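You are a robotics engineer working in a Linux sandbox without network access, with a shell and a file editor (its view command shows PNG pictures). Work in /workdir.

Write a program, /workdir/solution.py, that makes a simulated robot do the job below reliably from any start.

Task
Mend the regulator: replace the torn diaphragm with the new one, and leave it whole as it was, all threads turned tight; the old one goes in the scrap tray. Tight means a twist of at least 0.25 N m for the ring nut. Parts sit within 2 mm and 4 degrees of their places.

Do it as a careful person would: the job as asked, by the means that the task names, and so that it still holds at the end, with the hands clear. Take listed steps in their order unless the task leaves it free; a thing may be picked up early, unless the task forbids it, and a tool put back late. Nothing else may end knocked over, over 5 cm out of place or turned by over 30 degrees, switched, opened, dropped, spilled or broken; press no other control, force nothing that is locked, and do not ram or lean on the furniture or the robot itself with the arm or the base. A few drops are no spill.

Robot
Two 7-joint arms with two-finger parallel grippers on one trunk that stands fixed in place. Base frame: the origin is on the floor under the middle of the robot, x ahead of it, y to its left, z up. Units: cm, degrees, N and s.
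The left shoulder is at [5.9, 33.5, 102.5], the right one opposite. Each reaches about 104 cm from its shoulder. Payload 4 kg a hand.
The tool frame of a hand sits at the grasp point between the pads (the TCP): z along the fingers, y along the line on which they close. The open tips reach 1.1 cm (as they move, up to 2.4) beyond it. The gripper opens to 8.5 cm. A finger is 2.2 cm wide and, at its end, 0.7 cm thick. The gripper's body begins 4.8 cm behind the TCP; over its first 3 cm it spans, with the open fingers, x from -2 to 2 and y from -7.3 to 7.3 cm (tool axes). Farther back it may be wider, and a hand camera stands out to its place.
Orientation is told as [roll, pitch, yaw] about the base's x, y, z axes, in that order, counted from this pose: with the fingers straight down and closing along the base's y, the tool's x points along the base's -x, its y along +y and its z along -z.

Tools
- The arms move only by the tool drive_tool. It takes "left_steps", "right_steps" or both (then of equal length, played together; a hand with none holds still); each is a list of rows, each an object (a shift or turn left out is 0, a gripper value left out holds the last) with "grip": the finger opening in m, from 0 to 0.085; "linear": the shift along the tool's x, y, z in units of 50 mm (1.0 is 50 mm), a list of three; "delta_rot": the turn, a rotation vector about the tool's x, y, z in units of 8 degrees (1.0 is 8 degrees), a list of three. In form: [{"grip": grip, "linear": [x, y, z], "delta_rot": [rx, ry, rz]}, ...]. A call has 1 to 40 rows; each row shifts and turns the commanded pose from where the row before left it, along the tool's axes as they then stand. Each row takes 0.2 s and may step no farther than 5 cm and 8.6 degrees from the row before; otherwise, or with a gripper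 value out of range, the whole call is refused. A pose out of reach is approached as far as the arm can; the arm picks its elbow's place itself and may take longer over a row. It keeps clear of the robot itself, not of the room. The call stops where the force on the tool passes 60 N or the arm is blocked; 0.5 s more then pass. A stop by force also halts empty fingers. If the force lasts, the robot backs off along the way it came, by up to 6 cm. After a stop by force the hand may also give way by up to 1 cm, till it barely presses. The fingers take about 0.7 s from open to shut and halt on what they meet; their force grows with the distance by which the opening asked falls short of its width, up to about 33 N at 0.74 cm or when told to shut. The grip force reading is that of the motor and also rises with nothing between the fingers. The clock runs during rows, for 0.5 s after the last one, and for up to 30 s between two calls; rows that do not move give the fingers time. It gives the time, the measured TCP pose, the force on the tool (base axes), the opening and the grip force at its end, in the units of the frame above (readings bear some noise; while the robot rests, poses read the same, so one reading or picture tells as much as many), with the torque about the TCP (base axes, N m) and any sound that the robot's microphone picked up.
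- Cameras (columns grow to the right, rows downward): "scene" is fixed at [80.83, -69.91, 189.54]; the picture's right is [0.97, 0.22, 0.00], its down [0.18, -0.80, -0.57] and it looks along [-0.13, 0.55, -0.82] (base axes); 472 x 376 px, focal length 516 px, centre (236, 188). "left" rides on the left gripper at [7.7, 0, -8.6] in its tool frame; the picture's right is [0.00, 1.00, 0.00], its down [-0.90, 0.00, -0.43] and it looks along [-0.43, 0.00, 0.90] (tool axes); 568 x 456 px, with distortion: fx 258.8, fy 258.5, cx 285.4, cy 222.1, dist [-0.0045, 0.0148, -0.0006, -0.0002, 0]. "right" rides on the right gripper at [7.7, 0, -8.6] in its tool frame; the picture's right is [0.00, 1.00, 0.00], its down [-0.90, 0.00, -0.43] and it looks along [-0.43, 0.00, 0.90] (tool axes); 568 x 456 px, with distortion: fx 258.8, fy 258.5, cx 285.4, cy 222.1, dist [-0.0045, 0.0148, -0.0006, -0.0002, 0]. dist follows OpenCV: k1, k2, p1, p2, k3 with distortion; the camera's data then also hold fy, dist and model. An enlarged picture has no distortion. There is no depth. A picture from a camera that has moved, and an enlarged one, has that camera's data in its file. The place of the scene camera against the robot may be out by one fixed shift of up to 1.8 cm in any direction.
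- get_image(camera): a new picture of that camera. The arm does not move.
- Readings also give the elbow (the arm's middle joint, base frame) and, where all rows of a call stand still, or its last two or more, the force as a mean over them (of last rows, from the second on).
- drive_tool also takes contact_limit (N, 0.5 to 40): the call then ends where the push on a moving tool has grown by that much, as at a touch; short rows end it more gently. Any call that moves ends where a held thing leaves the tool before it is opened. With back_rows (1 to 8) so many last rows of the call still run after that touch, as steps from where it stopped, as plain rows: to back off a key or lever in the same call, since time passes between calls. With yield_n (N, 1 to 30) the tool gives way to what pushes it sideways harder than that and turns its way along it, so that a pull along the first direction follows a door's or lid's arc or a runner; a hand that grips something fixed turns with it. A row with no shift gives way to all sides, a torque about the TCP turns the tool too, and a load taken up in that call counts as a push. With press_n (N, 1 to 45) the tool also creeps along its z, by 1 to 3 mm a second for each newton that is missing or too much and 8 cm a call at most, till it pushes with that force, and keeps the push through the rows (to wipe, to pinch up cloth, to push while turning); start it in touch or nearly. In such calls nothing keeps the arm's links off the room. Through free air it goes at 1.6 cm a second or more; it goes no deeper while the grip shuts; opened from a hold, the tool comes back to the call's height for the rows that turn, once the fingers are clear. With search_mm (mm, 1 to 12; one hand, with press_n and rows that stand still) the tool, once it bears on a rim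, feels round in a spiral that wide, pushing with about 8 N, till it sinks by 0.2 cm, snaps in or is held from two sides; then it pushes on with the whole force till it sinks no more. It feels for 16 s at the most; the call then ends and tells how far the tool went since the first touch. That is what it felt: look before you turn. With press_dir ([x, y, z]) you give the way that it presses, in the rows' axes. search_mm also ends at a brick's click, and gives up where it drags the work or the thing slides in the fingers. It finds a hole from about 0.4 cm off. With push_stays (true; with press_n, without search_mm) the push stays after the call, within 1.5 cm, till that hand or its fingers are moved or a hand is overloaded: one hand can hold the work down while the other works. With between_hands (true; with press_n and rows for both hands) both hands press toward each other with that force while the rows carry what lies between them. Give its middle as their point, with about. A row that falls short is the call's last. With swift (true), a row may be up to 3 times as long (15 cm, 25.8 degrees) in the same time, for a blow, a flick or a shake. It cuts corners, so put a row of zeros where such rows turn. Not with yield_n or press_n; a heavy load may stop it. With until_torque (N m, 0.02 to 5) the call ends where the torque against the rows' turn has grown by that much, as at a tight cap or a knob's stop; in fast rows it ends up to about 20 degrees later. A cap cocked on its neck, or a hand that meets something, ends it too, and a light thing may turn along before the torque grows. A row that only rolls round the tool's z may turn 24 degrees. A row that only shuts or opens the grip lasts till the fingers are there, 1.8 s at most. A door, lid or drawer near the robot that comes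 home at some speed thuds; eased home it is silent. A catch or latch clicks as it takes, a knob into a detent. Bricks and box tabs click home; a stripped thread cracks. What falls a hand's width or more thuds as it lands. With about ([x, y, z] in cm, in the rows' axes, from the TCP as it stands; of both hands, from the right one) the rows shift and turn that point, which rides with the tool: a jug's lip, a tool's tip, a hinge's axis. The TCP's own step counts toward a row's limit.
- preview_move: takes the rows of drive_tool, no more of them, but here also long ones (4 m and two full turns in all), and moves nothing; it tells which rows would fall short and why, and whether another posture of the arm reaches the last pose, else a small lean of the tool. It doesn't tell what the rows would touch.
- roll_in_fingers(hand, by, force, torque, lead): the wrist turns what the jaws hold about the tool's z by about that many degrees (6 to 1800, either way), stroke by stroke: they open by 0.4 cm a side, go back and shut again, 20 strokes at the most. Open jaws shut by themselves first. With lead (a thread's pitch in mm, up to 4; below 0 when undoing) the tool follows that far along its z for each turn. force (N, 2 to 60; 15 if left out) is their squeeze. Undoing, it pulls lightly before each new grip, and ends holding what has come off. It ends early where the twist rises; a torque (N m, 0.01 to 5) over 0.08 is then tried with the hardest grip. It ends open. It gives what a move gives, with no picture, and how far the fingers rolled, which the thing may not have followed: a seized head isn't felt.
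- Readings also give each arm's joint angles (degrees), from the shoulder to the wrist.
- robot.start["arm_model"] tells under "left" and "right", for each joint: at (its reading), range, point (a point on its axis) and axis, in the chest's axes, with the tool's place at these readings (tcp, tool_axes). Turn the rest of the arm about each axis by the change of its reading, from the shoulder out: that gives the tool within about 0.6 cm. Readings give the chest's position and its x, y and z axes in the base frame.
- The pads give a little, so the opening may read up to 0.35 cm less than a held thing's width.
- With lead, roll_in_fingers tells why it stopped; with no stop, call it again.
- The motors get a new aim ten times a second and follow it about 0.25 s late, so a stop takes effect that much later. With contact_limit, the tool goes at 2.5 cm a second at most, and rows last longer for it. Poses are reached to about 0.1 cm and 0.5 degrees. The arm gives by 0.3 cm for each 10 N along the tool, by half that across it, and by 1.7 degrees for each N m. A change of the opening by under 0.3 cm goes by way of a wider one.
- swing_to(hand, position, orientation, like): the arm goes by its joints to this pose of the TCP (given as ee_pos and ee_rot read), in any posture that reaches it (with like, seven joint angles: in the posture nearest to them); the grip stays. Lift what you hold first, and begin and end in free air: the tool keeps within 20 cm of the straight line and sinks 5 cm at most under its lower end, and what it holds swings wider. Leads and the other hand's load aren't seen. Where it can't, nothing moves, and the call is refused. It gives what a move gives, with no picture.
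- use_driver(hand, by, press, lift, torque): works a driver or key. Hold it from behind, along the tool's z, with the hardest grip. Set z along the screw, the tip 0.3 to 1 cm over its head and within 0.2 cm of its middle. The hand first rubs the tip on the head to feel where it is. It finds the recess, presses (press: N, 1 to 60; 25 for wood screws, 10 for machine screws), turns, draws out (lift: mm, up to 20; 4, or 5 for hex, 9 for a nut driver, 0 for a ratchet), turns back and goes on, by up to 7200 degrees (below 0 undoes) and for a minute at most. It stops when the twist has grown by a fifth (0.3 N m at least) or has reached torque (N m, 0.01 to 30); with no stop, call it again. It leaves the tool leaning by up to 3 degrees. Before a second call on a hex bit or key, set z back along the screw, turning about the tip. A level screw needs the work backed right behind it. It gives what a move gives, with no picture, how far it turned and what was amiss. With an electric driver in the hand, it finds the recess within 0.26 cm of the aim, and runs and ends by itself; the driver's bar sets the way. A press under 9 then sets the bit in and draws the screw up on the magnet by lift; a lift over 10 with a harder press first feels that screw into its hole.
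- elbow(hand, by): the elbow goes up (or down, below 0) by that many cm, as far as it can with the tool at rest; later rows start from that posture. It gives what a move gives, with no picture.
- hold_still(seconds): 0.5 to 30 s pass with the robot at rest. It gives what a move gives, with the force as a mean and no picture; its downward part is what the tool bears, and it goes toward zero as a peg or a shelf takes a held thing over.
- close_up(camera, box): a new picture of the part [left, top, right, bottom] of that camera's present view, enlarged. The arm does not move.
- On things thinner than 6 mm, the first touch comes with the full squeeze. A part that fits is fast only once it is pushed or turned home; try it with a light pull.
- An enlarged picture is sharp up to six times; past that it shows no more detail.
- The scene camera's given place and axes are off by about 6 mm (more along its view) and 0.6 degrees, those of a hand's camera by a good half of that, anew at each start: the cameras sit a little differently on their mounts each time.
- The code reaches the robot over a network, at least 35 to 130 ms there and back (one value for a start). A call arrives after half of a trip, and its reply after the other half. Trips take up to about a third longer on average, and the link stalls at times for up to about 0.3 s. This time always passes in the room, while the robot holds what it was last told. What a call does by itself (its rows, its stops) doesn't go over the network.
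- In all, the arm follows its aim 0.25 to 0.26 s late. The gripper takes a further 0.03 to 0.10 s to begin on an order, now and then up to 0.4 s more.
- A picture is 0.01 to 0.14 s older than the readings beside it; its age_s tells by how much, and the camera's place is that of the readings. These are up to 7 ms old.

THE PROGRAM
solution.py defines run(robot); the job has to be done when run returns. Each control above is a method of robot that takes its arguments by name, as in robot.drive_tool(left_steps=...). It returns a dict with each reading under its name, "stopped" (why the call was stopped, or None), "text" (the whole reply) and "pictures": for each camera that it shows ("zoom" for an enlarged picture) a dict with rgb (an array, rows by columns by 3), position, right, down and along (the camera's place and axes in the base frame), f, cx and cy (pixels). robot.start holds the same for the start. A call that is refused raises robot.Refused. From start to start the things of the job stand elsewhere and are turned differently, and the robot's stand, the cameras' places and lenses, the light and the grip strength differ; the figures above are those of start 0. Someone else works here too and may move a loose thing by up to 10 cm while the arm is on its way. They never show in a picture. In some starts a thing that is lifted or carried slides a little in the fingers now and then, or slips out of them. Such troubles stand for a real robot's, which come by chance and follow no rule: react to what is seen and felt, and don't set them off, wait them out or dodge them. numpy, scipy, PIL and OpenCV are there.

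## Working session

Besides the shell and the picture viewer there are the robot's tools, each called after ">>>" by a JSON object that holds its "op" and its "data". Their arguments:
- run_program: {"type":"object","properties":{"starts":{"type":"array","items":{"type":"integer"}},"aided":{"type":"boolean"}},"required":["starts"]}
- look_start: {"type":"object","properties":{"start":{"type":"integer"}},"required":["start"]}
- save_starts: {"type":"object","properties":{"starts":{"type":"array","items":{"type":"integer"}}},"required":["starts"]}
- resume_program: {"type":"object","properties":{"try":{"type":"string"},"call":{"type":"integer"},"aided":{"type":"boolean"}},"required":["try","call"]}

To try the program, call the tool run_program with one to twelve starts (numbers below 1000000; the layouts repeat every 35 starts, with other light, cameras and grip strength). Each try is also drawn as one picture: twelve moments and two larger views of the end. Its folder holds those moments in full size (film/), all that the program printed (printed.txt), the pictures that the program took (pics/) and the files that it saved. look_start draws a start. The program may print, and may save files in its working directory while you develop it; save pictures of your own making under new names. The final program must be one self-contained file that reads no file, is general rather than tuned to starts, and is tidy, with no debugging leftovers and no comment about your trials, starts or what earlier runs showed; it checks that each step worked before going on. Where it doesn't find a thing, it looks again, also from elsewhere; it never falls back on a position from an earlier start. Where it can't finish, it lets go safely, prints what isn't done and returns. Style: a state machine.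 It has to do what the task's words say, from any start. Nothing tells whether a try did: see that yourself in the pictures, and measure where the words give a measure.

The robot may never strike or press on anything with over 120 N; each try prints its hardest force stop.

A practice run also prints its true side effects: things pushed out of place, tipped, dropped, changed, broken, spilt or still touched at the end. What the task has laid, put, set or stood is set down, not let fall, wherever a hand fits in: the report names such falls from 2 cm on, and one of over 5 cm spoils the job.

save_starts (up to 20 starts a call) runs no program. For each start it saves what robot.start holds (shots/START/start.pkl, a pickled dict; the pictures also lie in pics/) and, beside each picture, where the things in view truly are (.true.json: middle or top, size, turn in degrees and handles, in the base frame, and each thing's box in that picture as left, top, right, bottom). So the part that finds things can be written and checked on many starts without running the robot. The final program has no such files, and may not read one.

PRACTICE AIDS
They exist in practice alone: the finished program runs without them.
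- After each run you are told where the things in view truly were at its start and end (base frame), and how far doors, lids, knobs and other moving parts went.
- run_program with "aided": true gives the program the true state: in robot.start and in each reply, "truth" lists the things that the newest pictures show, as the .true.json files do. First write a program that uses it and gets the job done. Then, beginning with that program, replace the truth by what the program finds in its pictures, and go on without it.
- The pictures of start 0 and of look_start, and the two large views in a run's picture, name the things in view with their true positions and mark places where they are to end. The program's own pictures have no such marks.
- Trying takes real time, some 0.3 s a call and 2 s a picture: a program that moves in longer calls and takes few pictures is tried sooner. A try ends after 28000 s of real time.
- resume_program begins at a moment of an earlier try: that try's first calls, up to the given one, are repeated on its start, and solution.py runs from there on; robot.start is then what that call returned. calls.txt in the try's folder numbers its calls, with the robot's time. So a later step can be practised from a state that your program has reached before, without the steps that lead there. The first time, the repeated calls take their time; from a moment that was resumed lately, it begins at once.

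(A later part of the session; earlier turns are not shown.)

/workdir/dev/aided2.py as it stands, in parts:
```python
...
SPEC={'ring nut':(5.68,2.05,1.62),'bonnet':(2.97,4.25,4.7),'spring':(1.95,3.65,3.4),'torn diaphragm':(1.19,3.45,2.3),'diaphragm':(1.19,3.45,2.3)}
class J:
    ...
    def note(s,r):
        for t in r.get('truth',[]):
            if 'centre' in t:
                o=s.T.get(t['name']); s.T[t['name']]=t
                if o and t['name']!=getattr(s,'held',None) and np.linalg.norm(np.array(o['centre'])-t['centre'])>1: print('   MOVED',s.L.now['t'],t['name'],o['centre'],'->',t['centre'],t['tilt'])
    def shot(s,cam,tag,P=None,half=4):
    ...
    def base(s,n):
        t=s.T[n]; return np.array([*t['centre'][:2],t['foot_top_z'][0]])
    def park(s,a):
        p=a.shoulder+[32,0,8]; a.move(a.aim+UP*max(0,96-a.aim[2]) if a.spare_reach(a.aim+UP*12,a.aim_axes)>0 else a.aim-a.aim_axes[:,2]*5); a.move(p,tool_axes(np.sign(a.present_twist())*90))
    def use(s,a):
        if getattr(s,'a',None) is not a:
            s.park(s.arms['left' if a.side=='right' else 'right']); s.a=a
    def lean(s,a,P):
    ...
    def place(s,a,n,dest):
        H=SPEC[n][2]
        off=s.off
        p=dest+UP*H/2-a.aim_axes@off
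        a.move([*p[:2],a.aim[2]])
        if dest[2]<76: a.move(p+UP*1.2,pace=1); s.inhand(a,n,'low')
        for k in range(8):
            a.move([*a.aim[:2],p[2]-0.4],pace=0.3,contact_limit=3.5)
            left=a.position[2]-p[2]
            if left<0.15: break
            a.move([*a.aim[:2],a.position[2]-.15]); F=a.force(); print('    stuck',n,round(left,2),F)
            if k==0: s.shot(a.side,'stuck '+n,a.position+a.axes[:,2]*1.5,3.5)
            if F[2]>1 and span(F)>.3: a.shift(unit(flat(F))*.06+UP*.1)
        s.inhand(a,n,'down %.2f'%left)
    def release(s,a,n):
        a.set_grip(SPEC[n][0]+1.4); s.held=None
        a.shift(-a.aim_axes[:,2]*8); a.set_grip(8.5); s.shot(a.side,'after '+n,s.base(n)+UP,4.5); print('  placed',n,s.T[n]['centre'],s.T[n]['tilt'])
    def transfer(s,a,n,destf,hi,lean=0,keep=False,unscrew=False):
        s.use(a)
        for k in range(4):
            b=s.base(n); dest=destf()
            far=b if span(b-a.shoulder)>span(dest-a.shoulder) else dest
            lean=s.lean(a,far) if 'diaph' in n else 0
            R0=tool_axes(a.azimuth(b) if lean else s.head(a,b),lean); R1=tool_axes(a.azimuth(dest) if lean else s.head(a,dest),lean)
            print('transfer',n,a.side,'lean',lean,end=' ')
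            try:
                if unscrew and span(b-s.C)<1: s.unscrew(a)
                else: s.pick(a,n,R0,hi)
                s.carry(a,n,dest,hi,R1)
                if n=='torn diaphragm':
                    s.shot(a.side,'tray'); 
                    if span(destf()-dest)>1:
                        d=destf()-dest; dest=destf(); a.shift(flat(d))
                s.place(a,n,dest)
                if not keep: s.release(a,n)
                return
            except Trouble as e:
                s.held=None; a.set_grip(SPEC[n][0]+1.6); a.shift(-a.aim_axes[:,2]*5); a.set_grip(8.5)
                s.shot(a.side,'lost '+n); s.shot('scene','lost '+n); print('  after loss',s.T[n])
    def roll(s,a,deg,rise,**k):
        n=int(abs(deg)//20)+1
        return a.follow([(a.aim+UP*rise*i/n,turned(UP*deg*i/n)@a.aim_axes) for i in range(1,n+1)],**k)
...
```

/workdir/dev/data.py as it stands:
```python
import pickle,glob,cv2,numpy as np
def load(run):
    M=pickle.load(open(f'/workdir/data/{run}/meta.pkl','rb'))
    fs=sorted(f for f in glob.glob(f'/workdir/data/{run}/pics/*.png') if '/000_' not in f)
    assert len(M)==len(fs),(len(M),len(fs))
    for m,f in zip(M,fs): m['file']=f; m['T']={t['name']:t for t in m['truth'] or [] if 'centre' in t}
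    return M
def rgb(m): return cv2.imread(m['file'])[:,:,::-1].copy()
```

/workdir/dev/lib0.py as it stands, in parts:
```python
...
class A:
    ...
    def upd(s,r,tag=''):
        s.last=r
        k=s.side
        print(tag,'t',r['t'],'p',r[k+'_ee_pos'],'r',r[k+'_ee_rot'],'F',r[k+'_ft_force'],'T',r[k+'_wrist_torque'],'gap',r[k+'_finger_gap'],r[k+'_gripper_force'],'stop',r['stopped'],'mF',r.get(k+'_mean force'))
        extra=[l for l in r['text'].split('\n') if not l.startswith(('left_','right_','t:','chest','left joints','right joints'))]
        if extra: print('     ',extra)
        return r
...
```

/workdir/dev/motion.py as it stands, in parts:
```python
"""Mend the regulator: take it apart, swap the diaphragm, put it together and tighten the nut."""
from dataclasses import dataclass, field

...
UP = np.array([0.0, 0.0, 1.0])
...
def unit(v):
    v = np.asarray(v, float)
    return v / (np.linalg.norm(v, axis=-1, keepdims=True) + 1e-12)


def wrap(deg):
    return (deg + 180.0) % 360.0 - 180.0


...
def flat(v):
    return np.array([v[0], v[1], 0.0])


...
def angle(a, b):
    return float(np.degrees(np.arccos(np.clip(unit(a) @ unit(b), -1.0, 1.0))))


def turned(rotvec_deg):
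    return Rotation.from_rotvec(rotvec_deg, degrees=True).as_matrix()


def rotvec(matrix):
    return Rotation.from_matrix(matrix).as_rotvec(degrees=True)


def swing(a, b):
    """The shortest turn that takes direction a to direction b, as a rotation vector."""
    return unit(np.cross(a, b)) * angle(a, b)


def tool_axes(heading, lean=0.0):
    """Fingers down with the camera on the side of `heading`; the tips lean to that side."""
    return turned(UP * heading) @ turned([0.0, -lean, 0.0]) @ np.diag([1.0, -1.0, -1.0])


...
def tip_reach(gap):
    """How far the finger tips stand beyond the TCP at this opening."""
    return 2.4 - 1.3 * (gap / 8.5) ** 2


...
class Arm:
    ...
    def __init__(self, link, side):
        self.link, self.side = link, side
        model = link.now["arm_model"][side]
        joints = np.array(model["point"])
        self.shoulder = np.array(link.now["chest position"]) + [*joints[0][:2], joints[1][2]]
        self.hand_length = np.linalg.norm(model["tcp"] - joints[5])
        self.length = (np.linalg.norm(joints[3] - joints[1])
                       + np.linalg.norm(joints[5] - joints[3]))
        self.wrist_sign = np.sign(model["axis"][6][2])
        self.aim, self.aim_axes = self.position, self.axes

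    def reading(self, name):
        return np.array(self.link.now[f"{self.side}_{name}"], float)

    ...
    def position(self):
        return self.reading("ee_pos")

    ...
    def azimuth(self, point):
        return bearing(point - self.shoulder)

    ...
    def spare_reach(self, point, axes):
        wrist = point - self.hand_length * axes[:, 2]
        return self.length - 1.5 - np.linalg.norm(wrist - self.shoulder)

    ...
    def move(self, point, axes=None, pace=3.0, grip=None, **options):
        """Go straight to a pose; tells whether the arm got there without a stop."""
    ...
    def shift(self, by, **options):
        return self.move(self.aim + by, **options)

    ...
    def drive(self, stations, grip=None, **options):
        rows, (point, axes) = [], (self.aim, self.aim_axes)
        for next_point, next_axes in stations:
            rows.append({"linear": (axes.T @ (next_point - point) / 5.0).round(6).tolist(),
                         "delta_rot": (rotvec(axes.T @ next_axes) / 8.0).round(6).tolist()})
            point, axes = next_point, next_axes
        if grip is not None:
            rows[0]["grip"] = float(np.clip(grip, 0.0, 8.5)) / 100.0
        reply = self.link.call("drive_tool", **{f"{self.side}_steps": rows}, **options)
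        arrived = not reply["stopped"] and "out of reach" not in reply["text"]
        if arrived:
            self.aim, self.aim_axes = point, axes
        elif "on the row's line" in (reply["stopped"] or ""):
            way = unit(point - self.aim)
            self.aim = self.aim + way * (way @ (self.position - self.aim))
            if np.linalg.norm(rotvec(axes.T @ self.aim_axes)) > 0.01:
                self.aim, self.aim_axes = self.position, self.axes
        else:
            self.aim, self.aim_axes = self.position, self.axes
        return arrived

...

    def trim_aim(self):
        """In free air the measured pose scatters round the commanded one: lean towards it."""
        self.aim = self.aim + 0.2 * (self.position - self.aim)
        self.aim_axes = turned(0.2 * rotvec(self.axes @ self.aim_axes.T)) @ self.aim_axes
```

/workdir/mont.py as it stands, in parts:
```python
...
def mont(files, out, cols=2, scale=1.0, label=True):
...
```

View /workdir/tmp/a.png

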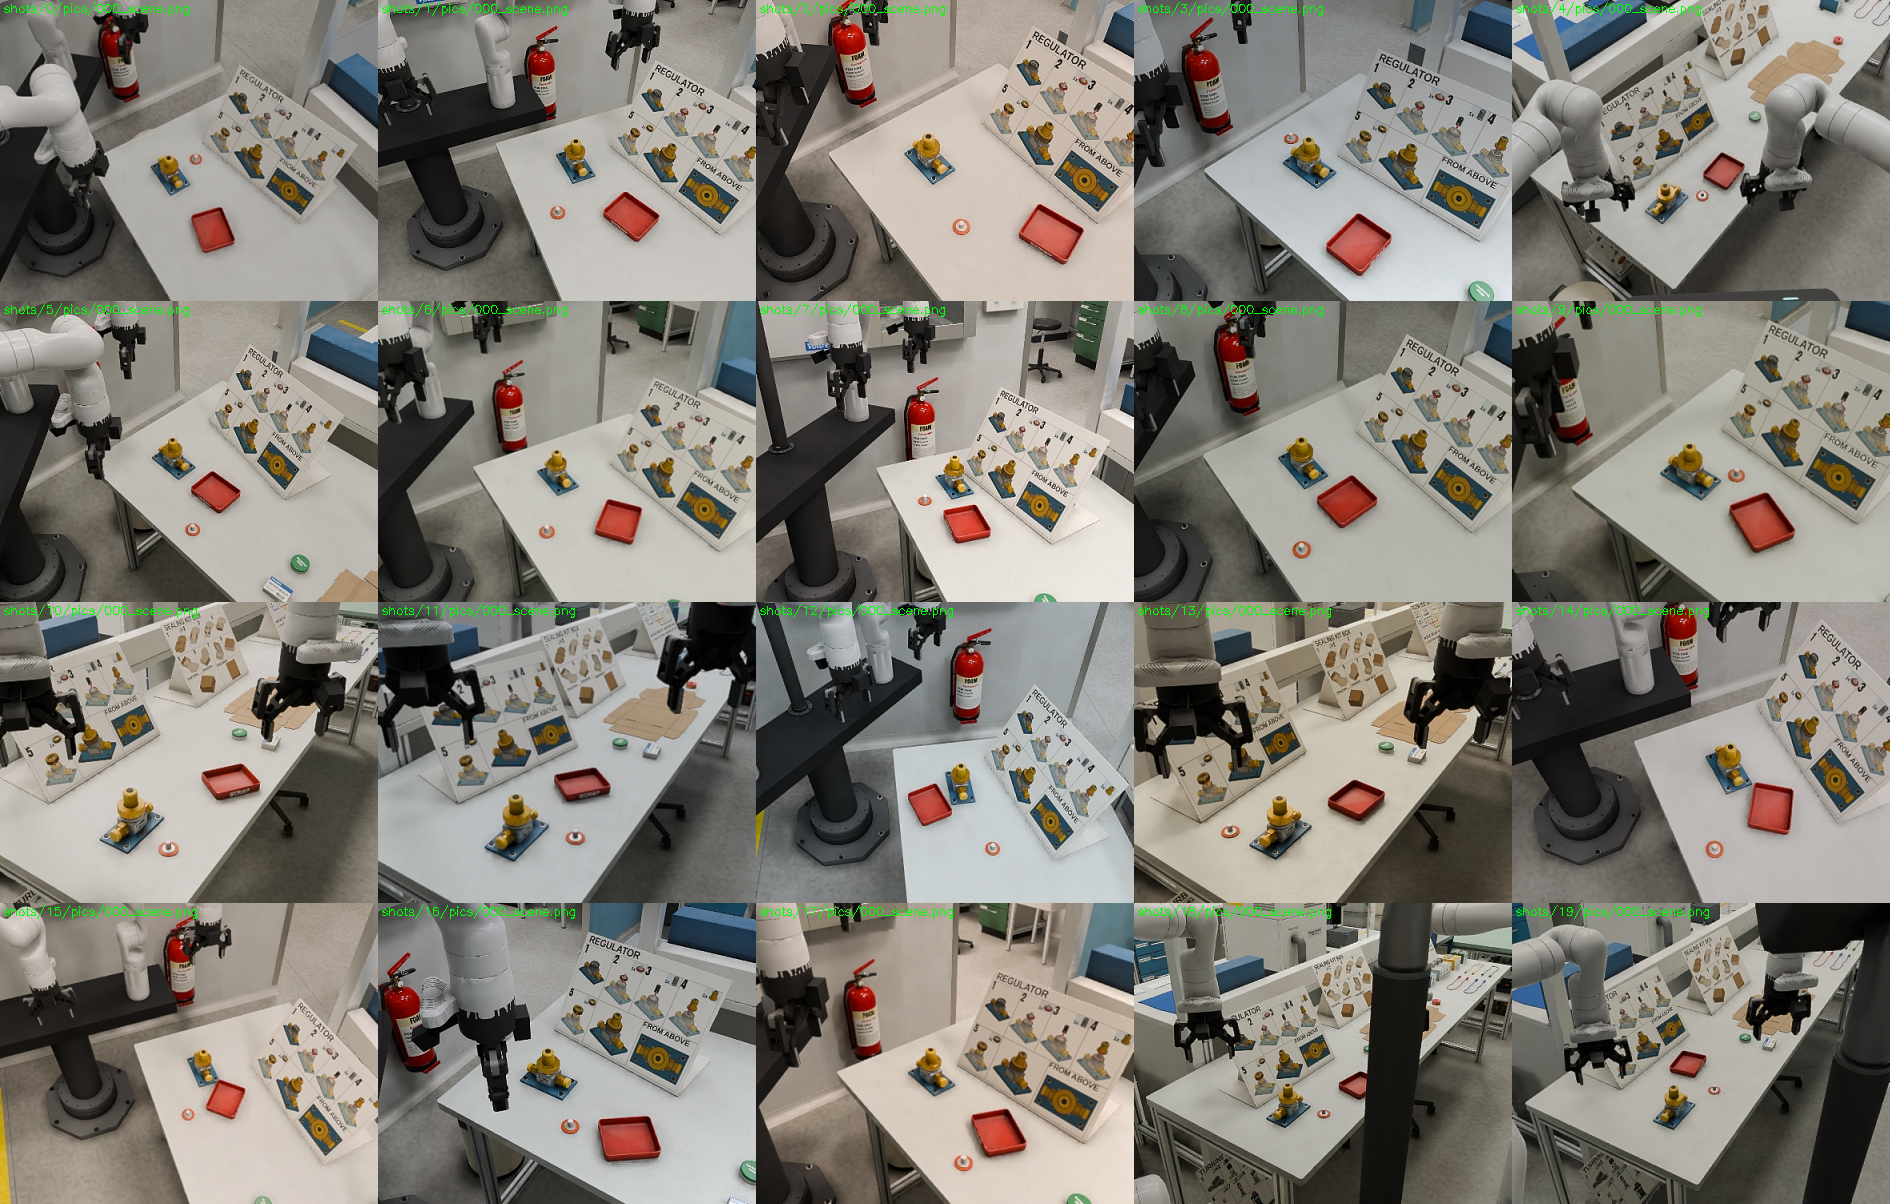

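```bash
cd /workdir; python3 -c "import cv2,scipy,numpy,sys;print(cv2.__version__,scipy.__version__,numpy.__version__,sys.version, hasattr(cv2,'SIFT_create'))"; cat > dev/camera.py <<'E'


# ---------------------------------------------------------------- pictures

class View:
    """A picture freed of distortion, with the place of its camera and of the hand under it."""

    def __init__(self, picture, mount=np.zeros(6), hand=None):
        self.rgb = np.ascontiguousarray(picture["rgb"])
        self.f = float(picture["f"])
        self.centre = np.array([picture["cx"], picture["cy"]], float) - 0.5
        if picture.get("dist") is not None:
            lens = np.array([[self.f, 0, self.centre[0]],
                             [0, picture.get("fy", self.f), self.centre[1]], [0, 0, 1]])
            plain = lens.copy()
            plain[1, 1] = self.f
            self.rgb = cv2.undistort(self.rgb, lens, np.array(picture["dist"], float), None, plain)
        self.size = np.array(self.rgb.shape[1::-1])
        self.given_position = np.array(picture["position"], float)
        self.given_axes = Rotation.from_matrix(np.column_stack(
            [picture["right"], picture["down"], picture["along"]])).as_matrix()
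        self.hand = hand
        self.remount(mount)

    def remount(self, mount):
        """Correct the camera's given place by a shift and a turn in its own axes."""
        self.position = self.given_position + self.given_axes @ mount[:3]
        self.axes = self.given_axes @ turned(mount[3:])

    def project(self, points):
        local = (np.asarray(points) - self.position) @ self.axes
        return self.centre + self.f * local[..., :2] / np.maximum(local[..., 2:], 0.5)

    def ray(self, pixels):
        across = (np.asarray(pixels, float) - self.centre) / self.f
        return unit(np.concatenate([across, np.ones_like(across[..., :1])], -1) @ self.axes.T)

    def on_level(self, pixels, height):
        ray = self.ray(pixels)
        return self.position + ray * (height - self.position[2]) / np.minimum(ray[..., 2:], -1e-3)

    def scale(self, point):
        """Pixels to the centimetre at this point."""
        return self.f / max((point - self.position) @ self.axes[:, 2], 0.5)

    def inside(self, pixels, border=0):
        return np.all((pixels >= border) & (pixels <= self.size - 1 - border), -1)

    def lookup(self, image, pixels):
        """The image's values at the nearest pixels."""
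        index = np.clip(np.rint(pixels), 0, self.size - 1).astype(int)
        return image[index[..., 1], index[..., 0]]

    def cover(self, hulls):
        """The pixels covered by convex bodies, each given by its corners."""
        mask = np.zeros(self.rgb.shape[:2], np.uint8)
        for corners in hulls:
            pixels = np.rint(8 * self.project(corners).clip(-4000, 4000)).astype(np.int32)
            cv2.fillConvexPoly(mask, cv2.convexHull(pixels), 1, shift=3)
        return mask > 0

    @cached_property
    def hidden(self):
        """The pixels taken up by the hand that carries the camera."""
        if self.hand is None:
            return self.cover([])
        point, axes, gap = self.hand
        return self.cover([point + corners @ axes.T for corners in hand_blocks(gap)])

    @cached_property
    def colours(self):
        """Masks of the telling colours, with the light's own cast taken out."""
        rgb = cv2.GaussianBlur(self.rgb, (0, 0), 0.7).astype(np.float32) + 1.0
        top, low = rgb.max(2), rgb.min(2)
        pale = (top > 90) & (low > 0.75 * top)
        if pale.mean() > 0.05:
            cast = np.median(rgb[pale], 0)
            rgb *= cast.mean() / cast
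        hue, depth, value = cv2.split(cv2.cvtColor(rgb, cv2.COLOR_RGB2HSV))
        hue, lit = wrap(hue), value > 35
        return {"brass": lit & (hue > 29) & (hue < 58) & (depth > 0.42),
                "orange": lit & (hue > 9) & (hue <= 29) & (depth > 0.45),
                "red": lit & (hue > -14) & (hue <= 11) & (depth > 0.33),
                "blue": lit & (hue > -175) & (hue < -140) & (depth > 0.3),
                "grey": depth < 0.28}

    @cached_property
    def tones(self):
        """Lightness and warmth of colour, the two cues for edges."""
        rgb = np.sqrt(cv2.GaussianBlur(self.rgb.astype(np.float32), (0, 0), 1.0) / 255.0)
        return np.dstack([rgb.mean(2), rgb[..., 0] - rgb[..., 2]])


def block(xs, ys, zs):
    return np.array([(x, y, z) for x in xs for y in ys for z in zs], float)


def hand_blocks(gap):
    """The hand as its camera sees it: convex blocks in the tool's axes."""
    tip, half = tip_reach(gap), gap / 2
    finger = [block((-1.15, 1.15), (half - 0.05, half + 0.85), (tip - 3.9, tip + 0.05)),
              block((-1.0, 1.0), (half + 0.3, half + 1.75), (tip - 3.9, tip - 0.5)),
              np.vstack([block((-1.6, 1.6), (half + 0.1, half + 2.3), (tip - 3.6,)),
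                         block((-2.0, 2.0), (1.0, 7.3), (-6.0, -8.0))])]
    return finger + [corners * [1, -1, 1] for corners in finger] + [
        block((-3.2, 3.2), (-4.0, 4.0), (-6.2, -8.0))]
E
sed -i 's/^from dataclasses import dataclass, field/from dataclasses import dataclass, field\nfrom functools import cached_property/' dev/motion.py
cat > dev/edges.py <<'E'


# ---------------------------------------------------------------- round parts in pictures

@dataclass
class Pose:
    """Where a round part is: the middle of its underside and the way its axis points."""
    base: np.ndarray
    axis: np.ndarray = field(default_factory=UP.copy)

    @property
    def tilt(self):
        return angle(self.axis, UP)

    @property
    def frame(self):
        return turned(swing(UP, self.axis + [1e-9, 0.0, 0.0]))

    def at(self, height):
        return self.base + height * self.axis


@dataclass(frozen=True)
class Shape:
    """A body of revolution.

    tiers: (bottom, top, inner radius, outer radius) of the solid that hides edges.
    rings: (radius, height, rounding, cue) of the circles that show as edges. The cue is 1 where
    the colour is warmer inside, -1 where it is warmer outside and 0 for any change of tone.
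    walls: (radius, bottom, top, cue) of the cylinders whose flanks show.
    """
    tiers: tuple
    rings: tuple
    walls: tuple = ()

    @property
    def height(self):
        return max(tier[1] for tier in self.tiers)

    @property
    def radius(self):
        return max(tier[3] for tier in self.tiers)

    def contour(self, pose, eye):
        """Points on all edges as seen from `eye`, their outward normals and their cues."""
        side = unit(np.cross(pose.axis, eye - pose.base))
        front = np.cross(side, pose.axis)
        points, normals, cues = [], [], []
        for radius, height, rounding, cue in self.rings:
            turn = np.linspace(0, 2 * np.pi, 24 + int(24 * radius), endpoint=False)[:, None]
            out = front * np.cos(turn) + side * np.sin(turn)
            ring = pose.at(height) + radius * out
            normal = unit(np.cross(np.cross(pose.axis, out), ring - eye))
            normal *= np.sign(np.sum(normal * out, 1, keepdims=True))
            points.append(ring + rounding * normal)
            normals.append(normal)
            cues += [cue] * len(ring)
        for radius, bottom, top, cue in self.walls:
            cosine = min(radius / max(front @ (eye - pose.base), 1e-6), 1.0)
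            heights = np.linspace(bottom, top, 12)[:, None]
            for sign in (-1, 1):
                out = front * cosine + side * sign * np.sqrt(1 - cosine ** 2)
                points.append(pose.at(heights) + radius * out)
                normals.append(np.tile(out, (12, 1)))
                cues += [cue] * 12
        return np.vstack(points), np.vstack(normals), np.array(cues)

    def hides(self, pose, points, eye):
        """Which of the points lie behind the body."""
        path = (points[:, None] - pose.base
                + unit(eye - points)[:, None] * np.geomspace(0.08, 7.0, 45)[:, None])
        height = path @ pose.axis
        radius = np.linalg.norm(path - height[..., None] * pose.axis, axis=2)
        return np.any([(height > bottom) & (height < top) & (radius > inner) & (radius < outer)
                       for bottom, top, inner, outer in self.tiers], (0, 2))

    def hulls(self, pose, grow=0.0):
        turn = np.linspace(0, 2 * np.pi, 20, endpoint=False)
        circle = np.column_stack([np.cos(turn), np.sin(turn)]) @ pose.frame[:, :2].T
        return [np.vstack([pose.at(height) + (outer + grow) * circle
                           for height in (bottom - grow, top + grow)])
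                for bottom, top, _, outer in self.tiers]


def edge_strength(change, cues):
    """How much a change of tones along the outward normal looks like the edge that is sought."""
    return np.where(cues == 0, np.linalg.norm(change, axis=-1), -cues * change[..., 1])


class Tracer:
    """Follows the visible edges of a shape in one view."""

    def __init__(self, view, shape, pose, others):
        self.view, self.shape = view, shape
        points, normals, cues = shape.contour(pose, view.position)
        self.pixels = view.project(points)
        self.seen = view.inside(self.pixels, 4) & ~view.lookup(view.hidden, self.pixels)
        for body, place in [(shape, pose), *others]:
            self.seen &= ~body.hides(place, points, view.position)
        self.normals = unit(view.project(points + 0.01 * normals) - self.pixels)[self.seen]
        self.pixels, self.cues = self.pixels[self.seen], cues[self.seen, None]
        self.scale = view.scale(pose.at(shape.height / 2))

    def travel(self, pose):
        """How far the edges move outward (cm) if the shape goes to this pose."""
        points = self.shape.contour(pose, self.view.position)[0][self.seen]
        return np.sum((self.view.project(points) - self.pixels) * self.normals, 1) / self.scale

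    def best_shift(self, reach):
        """The edges' outward travel (cm) for the shift in the picture that fits them best."""
        step = max(0.04, reach / 18) * self.scale
        tones = cv2.GaussianBlur(self.view.tones, (0, 0), 0.6 * step)
        steps = np.arange(-reach * self.scale, reach * self.scale + step, step)
        shifts = np.stack(np.meshgrid(steps, steps), -1).reshape(-1, 2)
        pixels, normals = self.pixels[:, None] + shifts, step * self.normals[:, None]
        change = (self.view.lookup(tones, pixels + normals)
                  - self.view.lookup(tones, pixels - normals))
        score = np.tanh(edge_strength(change, self.cues) / 0.12).sum(0)
        return self.normals @ shifts[score.argmax()] / self.scale

    def match(self, reach):
        """For each point the outward distance (cm) to the nearest good edge, and its weight."""
        count = max(int(reach * self.scale), 3) + 2
        steps = np.arange(-count, count + 1.0)
        line = self.pixels[:, None] + steps[:, None] * self.normals[:, None]
        tones = cv2.remap(self.view.tones, line.astype(np.float32), None, cv2.INTER_LINEAR,
                          borderMode=cv2.BORDER_REPLICATE)
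        strength = edge_strength(tones[:, 2:] - tones[:, :-2], self.cues)
        before, middle, after = strength[:, :-2], strength[:, 1:-1], strength[:, 2:]
        worth = np.tanh(middle / 0.06) * ((middle > before) & (middle >= after) & (middle > 0.015))
        best = np.arange(len(line)), (worth * np.exp(-(steps[2:-2] / count) ** 2)).argmax(1)
        bend = np.minimum(before[best] - 2 * middle[best] + after[best], -1e-9)
        fine = np.clip(0.5 * (before[best] - after[best]) / bend, -0.5, 0.5)
        return (steps[2:-2][best[1]] + fine) / self.scale, worth[best]


def fit_shape(views, shape, guess, shifts, turns=(), others=()):
    """Fit a shape to the edges in the views; gives its pose and the share of edges that agree.

    `shifts` (cm) and `turns` (degrees) are vectors: each a way in which the pose may differ from
    the guess, as long as the difference that is to be expected.
    """
    shifts, turns = np.reshape(shifts, (-1, 3)), np.reshape(turns, (-1, 3))
    half = shape.height / 2

    def pose_of(x):
        axis = turned(x[len(shifts):] @ turns) @ guess.axis
        return Pose(guess.at(half) + x[:len(shifts)] @ shifts - half * axis, axis)

    x = np.zeros(len(shifts) + len(turns))
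    widest = 2.0 * np.linalg.norm(shifts, axis=1).max()
    for stage, reach in enumerate((widest, 0.2, 0.14, 0.1, 0.07, 0.07, 0.07)):
        tracers = [Tracer(view, shape, pose_of(x), others) for view in views]
        tracers = [tracer for tracer in tracers if len(tracer.pixels) >= 20]
        if not tracers:
            return guess, 0.0
        if stage == 0:
            offset = np.concatenate([tracer.best_shift(reach) for tracer in tracers])
            worth, noise = np.ones_like(offset), 0.5
        else:
            offset, worth = np.hstack([tracer.match(reach) for tracer in tracers])
            noise = reach / 3
        slope = np.column_stack([
            np.concatenate([tracer.travel(pose_of(x + 0.01 * way)) for tracer in tracers]) / 0.01
            for way in np.eye(len(x))])
        step = np.zeros_like(x)
        for _ in range(6):
            weight = 0.3 * worth / (noise ** 2 + (offset - slope @ step) ** 2)
            step = np.linalg.solve(slope.T @ (slope * weight[:, None]) + np.eye(len(x)),
                                   slope.T @ (weight * offset) - x)
        x += step
    return pose_of(x), float(np.mean((np.abs(offset - slope @ step) < 0.035) & (worth > 0)))


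def find_mount(views, targets):
    """The camera's shift and turn on its mount, from where one point shows in several views.

    Gives the mount, the point, and how far (cm) each view's ray passes it by.
    """
    local = [(target - view.position) @ view.axes for view, target in zip(views, targets)]

    def misses(x):
        rows = []
        for view, seen in zip(views, local):
            view.remount(x[:6])
            rows.append(np.cross((x[6:] - view.position) @ view.axes, unit(seen)))
        return np.array(rows)

    def residuals(x):
        return np.concatenate([misses(x).ravel() / 0.012, x[:3] / 0.4, x[3:6] / 0.4])

    start = np.concatenate([np.zeros(6), np.median(targets, 0)])
    x = least_squares(residuals, least_squares(residuals, start).x, loss="soft_l1").x
    return x[:6], x[6:], np.linalg.norm(misses(x), axis=1)
E
cat > dev/shapes.py <<'E'


SCREW = Shape(tiers=((-0.3, 0.0, 0.0, 0.6), (-4.3, -0.3, 0.0, 1.2)),
              rings=((0.62, -0.03, 0.0, -1), (0.62, -0.29, 0.0, -1)))
E
cat > dev/tv.py <<'E'
import sys; sys.path.insert(0,'/workdir'); sys.path.insert(0,'/workdir/dev')
from data import *; from mont import mont
for _f in ['motion','camera','edges','shapes']+globals().get('MORE',[]): exec(compile(open(f'/workdir/dev/{_f}.py').read(),_f,'exec'))
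np.set_printoptions(precision=2,suppress=True,linewidth=200)
def hand(m):
    if m['cam']=='scene': return None
    n=m['now']; s=m['cam']
    return np.array(n[s+'_ee_pos']),Rotation.from_euler('xyz',n[s+'_ee_rot'],degrees=True).as_matrix()@np.diag([-1.,1,-1]),n[s+'_finger_gap']
def view(m,mount=np.zeros(6)): return View(dict(m['pic'],rgb=rgb(m)),mount,hand(m))
def draw(v,items,others=(),crop=None,text=''):
    im=v.rgb[:,:,::-1].copy()
    cs,_=cv2.findContours(v.hidden.astype(np.uint8),cv2.RETR_LIST,cv2.CHAIN_APPROX_NONE); cv2.drawContours(im,cs,-1,(255,0,255),1)
    for sh,p in items:
        t=Tracer(v,sh,p,others)
        if len(t.pixels)==0: continue
        o,w=t.match(.07)
        for q,a,b in zip(t.pixels,o,w): cv2.circle(im,tuple(np.rint(q*8).astype(int)),9,(0,255,0) if b>0 and abs(a)<.035 else (255,0,0),-1,cv2.LINE_AA,3)
    if crop:
        c=np.rint(v.project(items[0][1].at(items[0][0].height/2))).astype(int); c=np.clip(c,crop,v.size-crop); im=im[c[1]-crop:c[1]+crop,c[0]-crop:c[0]+crop].copy()
    cv2.putText(im,text,(3,14),0,.45,(0,0,255),1)
    return im
RUNS=['018_start0','022_start1','022_start3','022_start5','022_start12','022_start14','022_start17']
def calib(M,show=None):
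    V=[view(m) for m in M if m['tag']=='calibz']; t=[m['T']['bonnet'] for m in M if 'bonnet' in m['T']][0]; top=np.array([*t['centre'][:2],84.6])
    F=[fit_shape([v],SCREW,Pose(top),.45*np.eye(3)) for v in V]
    if show is not None: show+=[draw(v,[(SCREW,f[0])],crop=75,text='%.2f'%f[1]) for v,f in zip(V,F)][:7]
    return find_mount(V,[f[0].base for f in F])+(top,[f[1] for f in F])
E
cat > tmp/t1.py <<'E'
exec(open('/workdir/dev/tv.py').read())
ims=[]
for r in RUNS:
    mo,P,miss,top,q=calib(load(r),ims); print(r,mo,P,P-top,miss*10,np.array(q))
mont(ims,'tmp/a.png',14,.9)
E
time python3 tmp/t1.py
```

```text
4.12.0 1.16.1 2.3.5 3.13.15 (main, Aug  5 2026, 12:25:43) [GCC 15.3.0] True
018_start0 [-0.01 -0.07 -0.31  0.02 -0.13 -0.07] [57.22 -2.15 84.6 ] [-0.08 -0.05 -0.  ] [0.17 0.1  0.11 0.12 0.31 0.51 0.15 0.06] [0.61 0.71 1.   1.   0.75 0.93 0.95 1.  ]
022_start1 [ 0.26  0.   -0.36  0.2  -0.2  -0.08] [46.96 43.99 84.69] [-0.04 -0.01  0.09] [0.01 0.12 0.09 0.19 0.15 0.34 0.17] [0.78 1.   1.   0.95 0.73 0.9  1.  ]
022_start3 [-0.17  0.02 -0.04  0.05  0.27  0.16] [64.37  5.   84.68] [0.07 0.1  0.08] [0.42 0.09 0.12 0.14 0.04 0.17 0.27] [0.88 0.97 0.92 0.98 0.58 0.93 1.  ]
022_start5 [ 0.26  0.13 -0.37  0.1  -0.12 -0.1 ] [64.36  4.94 84.68] [ 0.06 -0.06  0.08] [0.09 0.09 0.28 0.14 0.17 0.13 0.09] [0.75 0.73 1.   0.66 0.69 0.78 1.  ]
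022_start12 [-0.14  0.22 -0.06 -0.16  0.19  0.15] [64.38  4.97 84.65] [ 0.08 -0.03  0.05] [0.18 0.04 0.12 0.06 0.15 0.22 0.24] [0.75 0.9  0.92 0.95 0.64 0.93 1.  ]
022_start14 [ 0.    0.34 -0.13 -0.02 -0.33 -0.06] [47.02 43.99 84.68] [ 0.02 -0.01  0.08] [0.21 0.06 0.02 0.43 0.16 0.22 0.06] [0.8  0.93 0.92 0.61 0.64 0.97 1.  ]
022_start17 [-0.12  0.11 -0.12  0.2   0.26  0.19] [64.41  4.95 84.69] [ 0.11 -0.05  0.09] [0.1  0.31 0.05 0.12 0.06 0.08 0.1 ] [0.8  0.92 0.98 0.93 0.68 0.83 1.  ]
real	0m8.830s
user	0m4.662s
sys	0m3.588s
```

View /workdir/tmp/a.png

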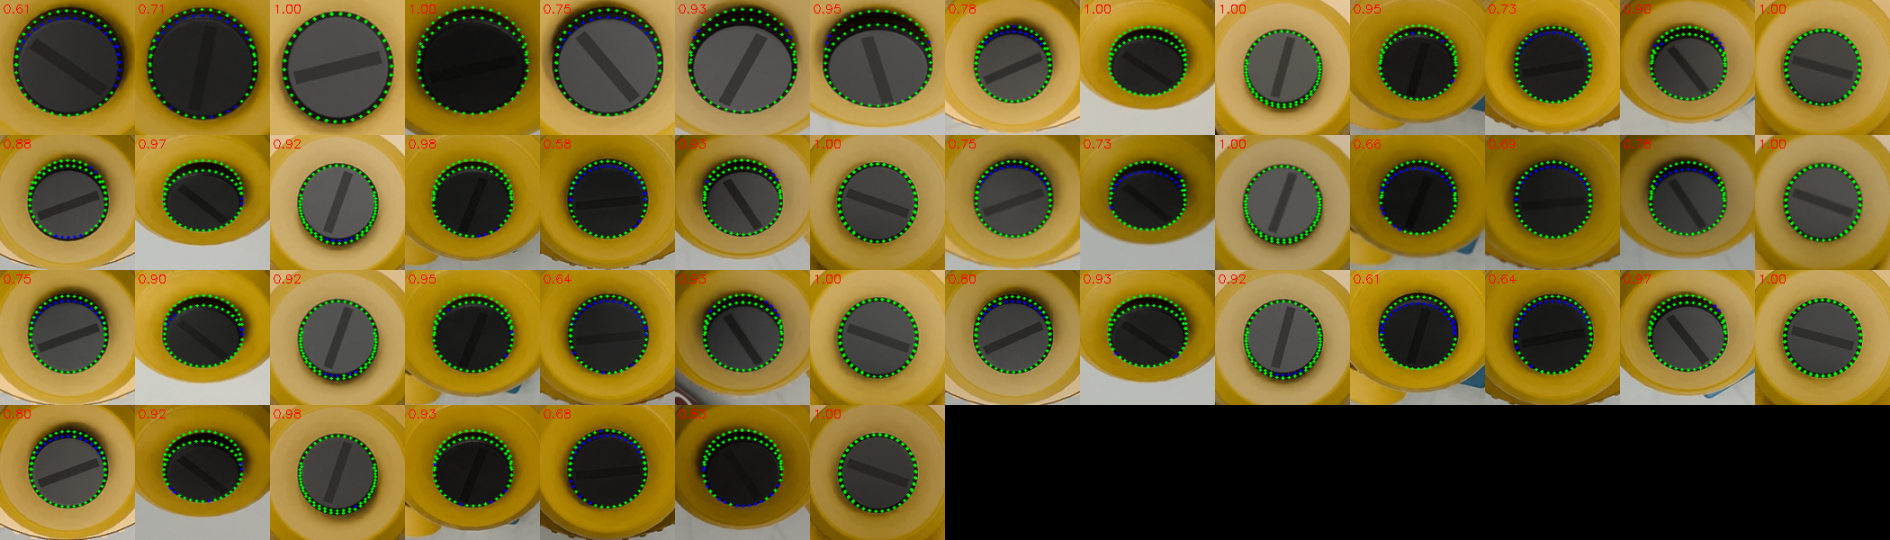

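```bash
cd /workdir; cat > dev/shapes.py <<'E'


SCREW = Shape(tiers=((-0.3, 0.0, 0.0, 0.6), (-4.3, -0.3, 0.0, 1.2)),
              rings=((0.62, -0.03, 0.0, -1), (0.62, -0.29, 0.0, -1)))
NUT = Shape(tiers=((0.0, 1.3, 2.5, 2.74), (1.3, 1.58, 1.65, 2.74)),
            rings=((2.8, 1.58, 0.0, 0), (2.8, 0.03, 0.0, 1), (1.58, 1.6, 0.0, 0)))
BONNET = Shape(tiers=((0.0, 0.38, 0.0, 2.05), (0.38, 4.1, 0.0, 1.45), (4.1, 4.38, 0.0, 1.2), (4.38, 4.68, 0.0, 0.58)),
               rings=((2.1, 0.0, 0.0, 1), (2.1, 0.4, 0.0, 0), (1.2, 4.1, 0.3, 0), (0.62, 4.67, 0.0, -1), (0.62, 4.41, 0.0, -1)),
               walls=((1.5, 1.0, 4.0, 0),))
SPRING = Shape(tiers=((0.1, 3.3, 0.8, 0.95),),
               rings=((0.87, 3.27, 0.13, 0), (0.87, 3.27, -0.13, 0), (0.87, 0.13, 0.13, 0)),
               walls=((1.0, 0.3, 3.1, 0),))
DISC = Shape(tiers=((0.0, 0.38, 0.0, 2.05), (0.38, 0.58, 0.0, 1.26), (0.58, 2.28, 0.0, 0.56)),
             rings=((2.1, 0.02, 0.0, 1), (2.1, 0.38, 0.0, 1), (1.3, 0.58, 0.0, -1), (0.5, 2.2, 0.1, 0)))
NECK = Shape(tiers=((-1.5, 0.88, 2.25, 2.42),),
             rings=((2.45, 0.9, 0.0, 0), (2.2, 0.9, 0.0, 0)))
E
cat >> dev/tv.py <<'E'
def truepose(t): return Pose(np.array([*t['centre'][:2],t['foot_top_z'][0]],float))
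def mounts():
    f='/workdir/tmp/mounts.pkl'
    try: return pickle.load(open(f,'rb'))
    except Exception: pass
    D={r:calib(load(r))[:2] for r in RUNS}; pickle.dump(D,open(f,'wb')); return D
XY=np.eye(3)[:2]
SH={'ring nut':NUT,'bonnet':BONNET,'spring':SPRING,'diaphragm':DISC,'torn diaphragm':DISC}
def items(kinds,names):
    D=mounts(); out=[]
    for r in RUNS:
        M=load(r); cam=[m['cam'] for m in M if m['tag']=='calibz'][0]
        for m in M:
            for n in names:
                if m['cam']==cam and 'zoom' in m['file'] and any(m['tag'].startswith(k+' '+n) for k in kinds) and n in m['T']: out.append((r,m,n,D[r][0]))
    return out
E
cat > tmp/t2.py <<'E'
exec(open('/workdir/dev/tv.py').read())
M=load('018_start0'); mo,P=mounts()['018_start0']; ims=[]
for k,n in [('321','ring nut'),('099','ring nut'),('294','bonnet'),('126','bonnet'),('268','spring'),('160','spring'),('208','diaphragm'),('217','diaphragm'),('265','neck')]:
    m=[m for m in M if '/'+k+'_' in m['file']][0]; v=view(m,mo)
    sh,g=(NECK,Pose(np.array([*P[:2],79.5]))) if n=='neck' else (SH[n],truepose(m['T'][n]))
    p,q=fit_shape([v],sh,g,.1*XY); ims.append(draw(v,[(sh,p)],text='%.2f %s'%(q,p.base-g.base)))
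mont(ims,'tmp/a.png',3,1.1)
E
python3 tmp/t2.py
```

```text
(no output)
```

View /workdir/tmp/a.png

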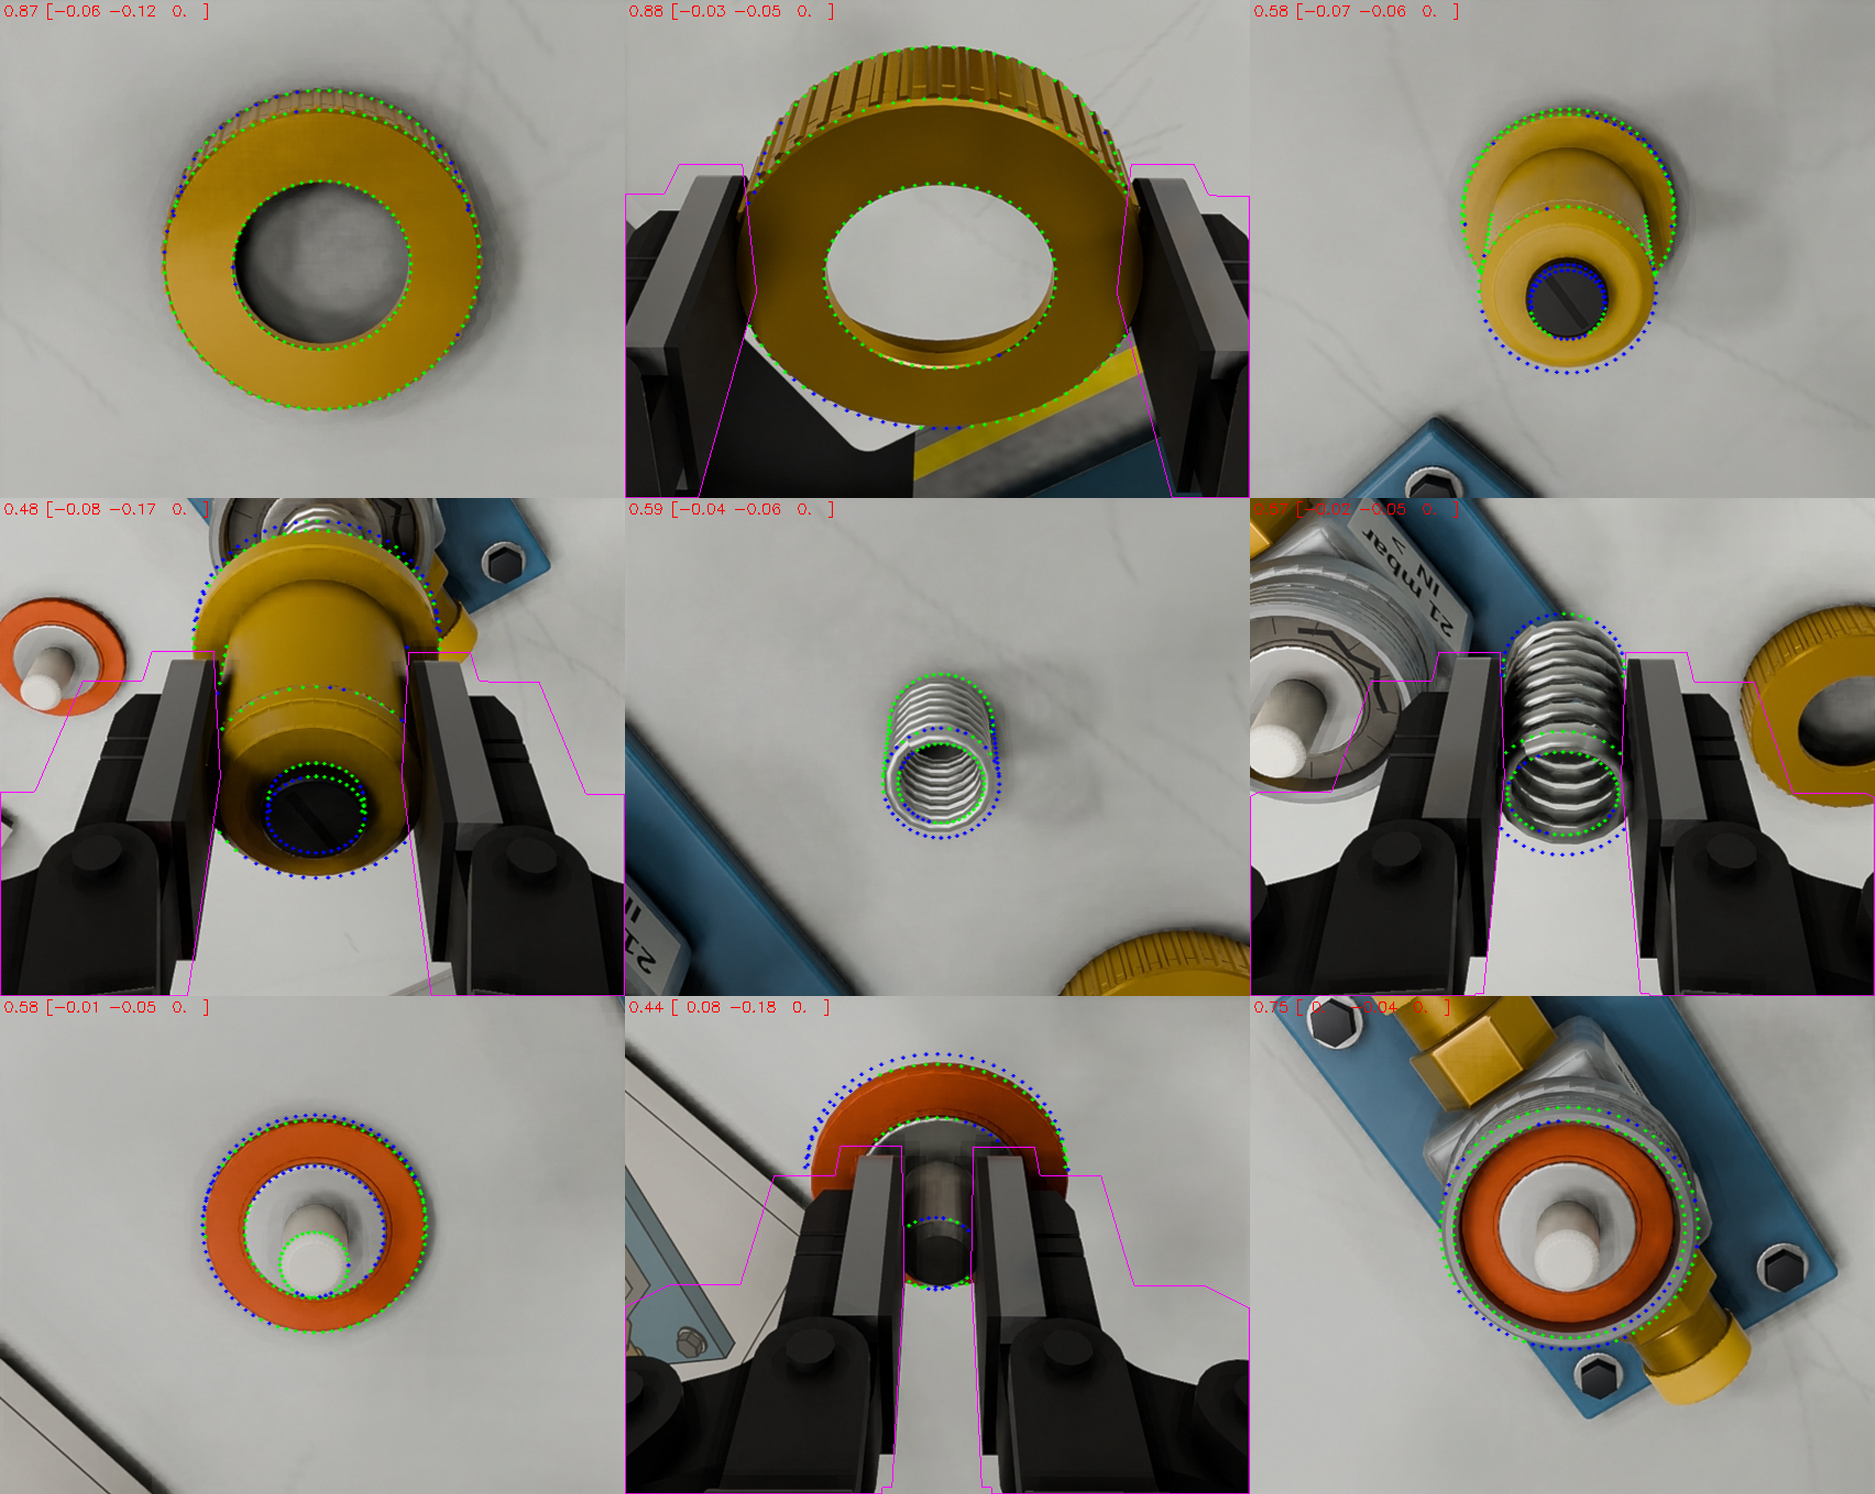

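```bash
cd /workdir; python3 - <<'E'
s=open('dev/motion.py').read()
a=s.index("    def trim_aim(self):")
s=s[:a]+'''    def trim_aim(self):
        """In free air the measured pose scatters round the commanded one: lean towards it."""
        miss, skew = self.position - self.aim, rotvec(self.axes @ self.aim_axes.T)
        self.aim = self.aim + miss * (0.15 if np.linalg.norm(miss) < 0.16 else 0.7)
        self.aim_axes = turned(skew * (0.15 if np.linalg.norm(skew) < 0.6 else 0.7)) @ self.aim_axes
'''
s=s.replace("""            self.aim, self.aim_axes = point, axes
        elif""","""            self.aim, self.aim_axes = point, axes
            if np.linalg.norm(self.reading("ft_force")) < 2.0 and self.in_free_air:
                self.trim_aim()
        elif""")
s=s.replace("""        self.aim, self.aim_axes = self.position, self.axes

    def reading""","""        self.aim, self.aim_axes = self.position, self.axes
        self.in_free_air = True

    def reading""")
open('dev/motion.py','w').write(s)
s=open('dev/aided2.py').read()
s=s.replace("s.park(s.arms['left' if a.side=='right' else 'right']); s.a=a","s.park(s.arms['left' if a.side=='right' else 'right']); s.a=a; a.aim,a.aim_axes=a.position,a.axes")
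s=s.replace("                if not keep: s.release(a,n)\n","""                if not keep:
                    s.release(a,n); s.orbit(a,n)
                    if dest[2]<76: s.orbit(a,{'ring nut':'bonnet','bonnet':'spring','spring':'torn diaphragm'}.get(n,'neck'),s.C+UP*2)
                    if n=='torn diaphragm': s.orbit(a,'diaphragm')
""")
s=s.replace("    def roll(s,","""    def orbit(s,a,n,P=None):
        if P is None: P=s.base(n)+UP*SPEC[n][2]/2
        az=a.azimuth(P); a.shift(UP*max(0.1,87-a.aim[2]))
        for u,l,d in [(-120,-10,7),(0,28,8),(120,-10,7)]:
            R=tool_axes(az+u,l); p=P-R[:,2]*d; p[2]=max(p[2],88.5 if P[2]>79 else 86.5)
            while a.spare_reach(p,R)<0: p=p+unit(flat(a.shoulder-p))
            a.move(p,R); s.shot(a.side,'orbit '+n,P,3.6)
    def roll(s,""")
s=s.replace("if n!=getattr","if n!=getattr").replace("t['name']!=getattr(s,'held',None)","t['name']!=getattr(s,'last',None)").replace("        s.use(a)\n        for k in range(4):\n            b=s.base(n); dest","        s.use(a); s.last=n\n        for k in range(4):\n            b=s.base(n); dest")
s=s.replace("            if left<0.15: break","            if left<0.15 or dest[2]<76: break")
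open('dev/aided2.py','w').write(s)
E
cat dev/motion.py dev/aided2.py > solution.py; python3 -c "import solution"
```

```text
(no output)
```

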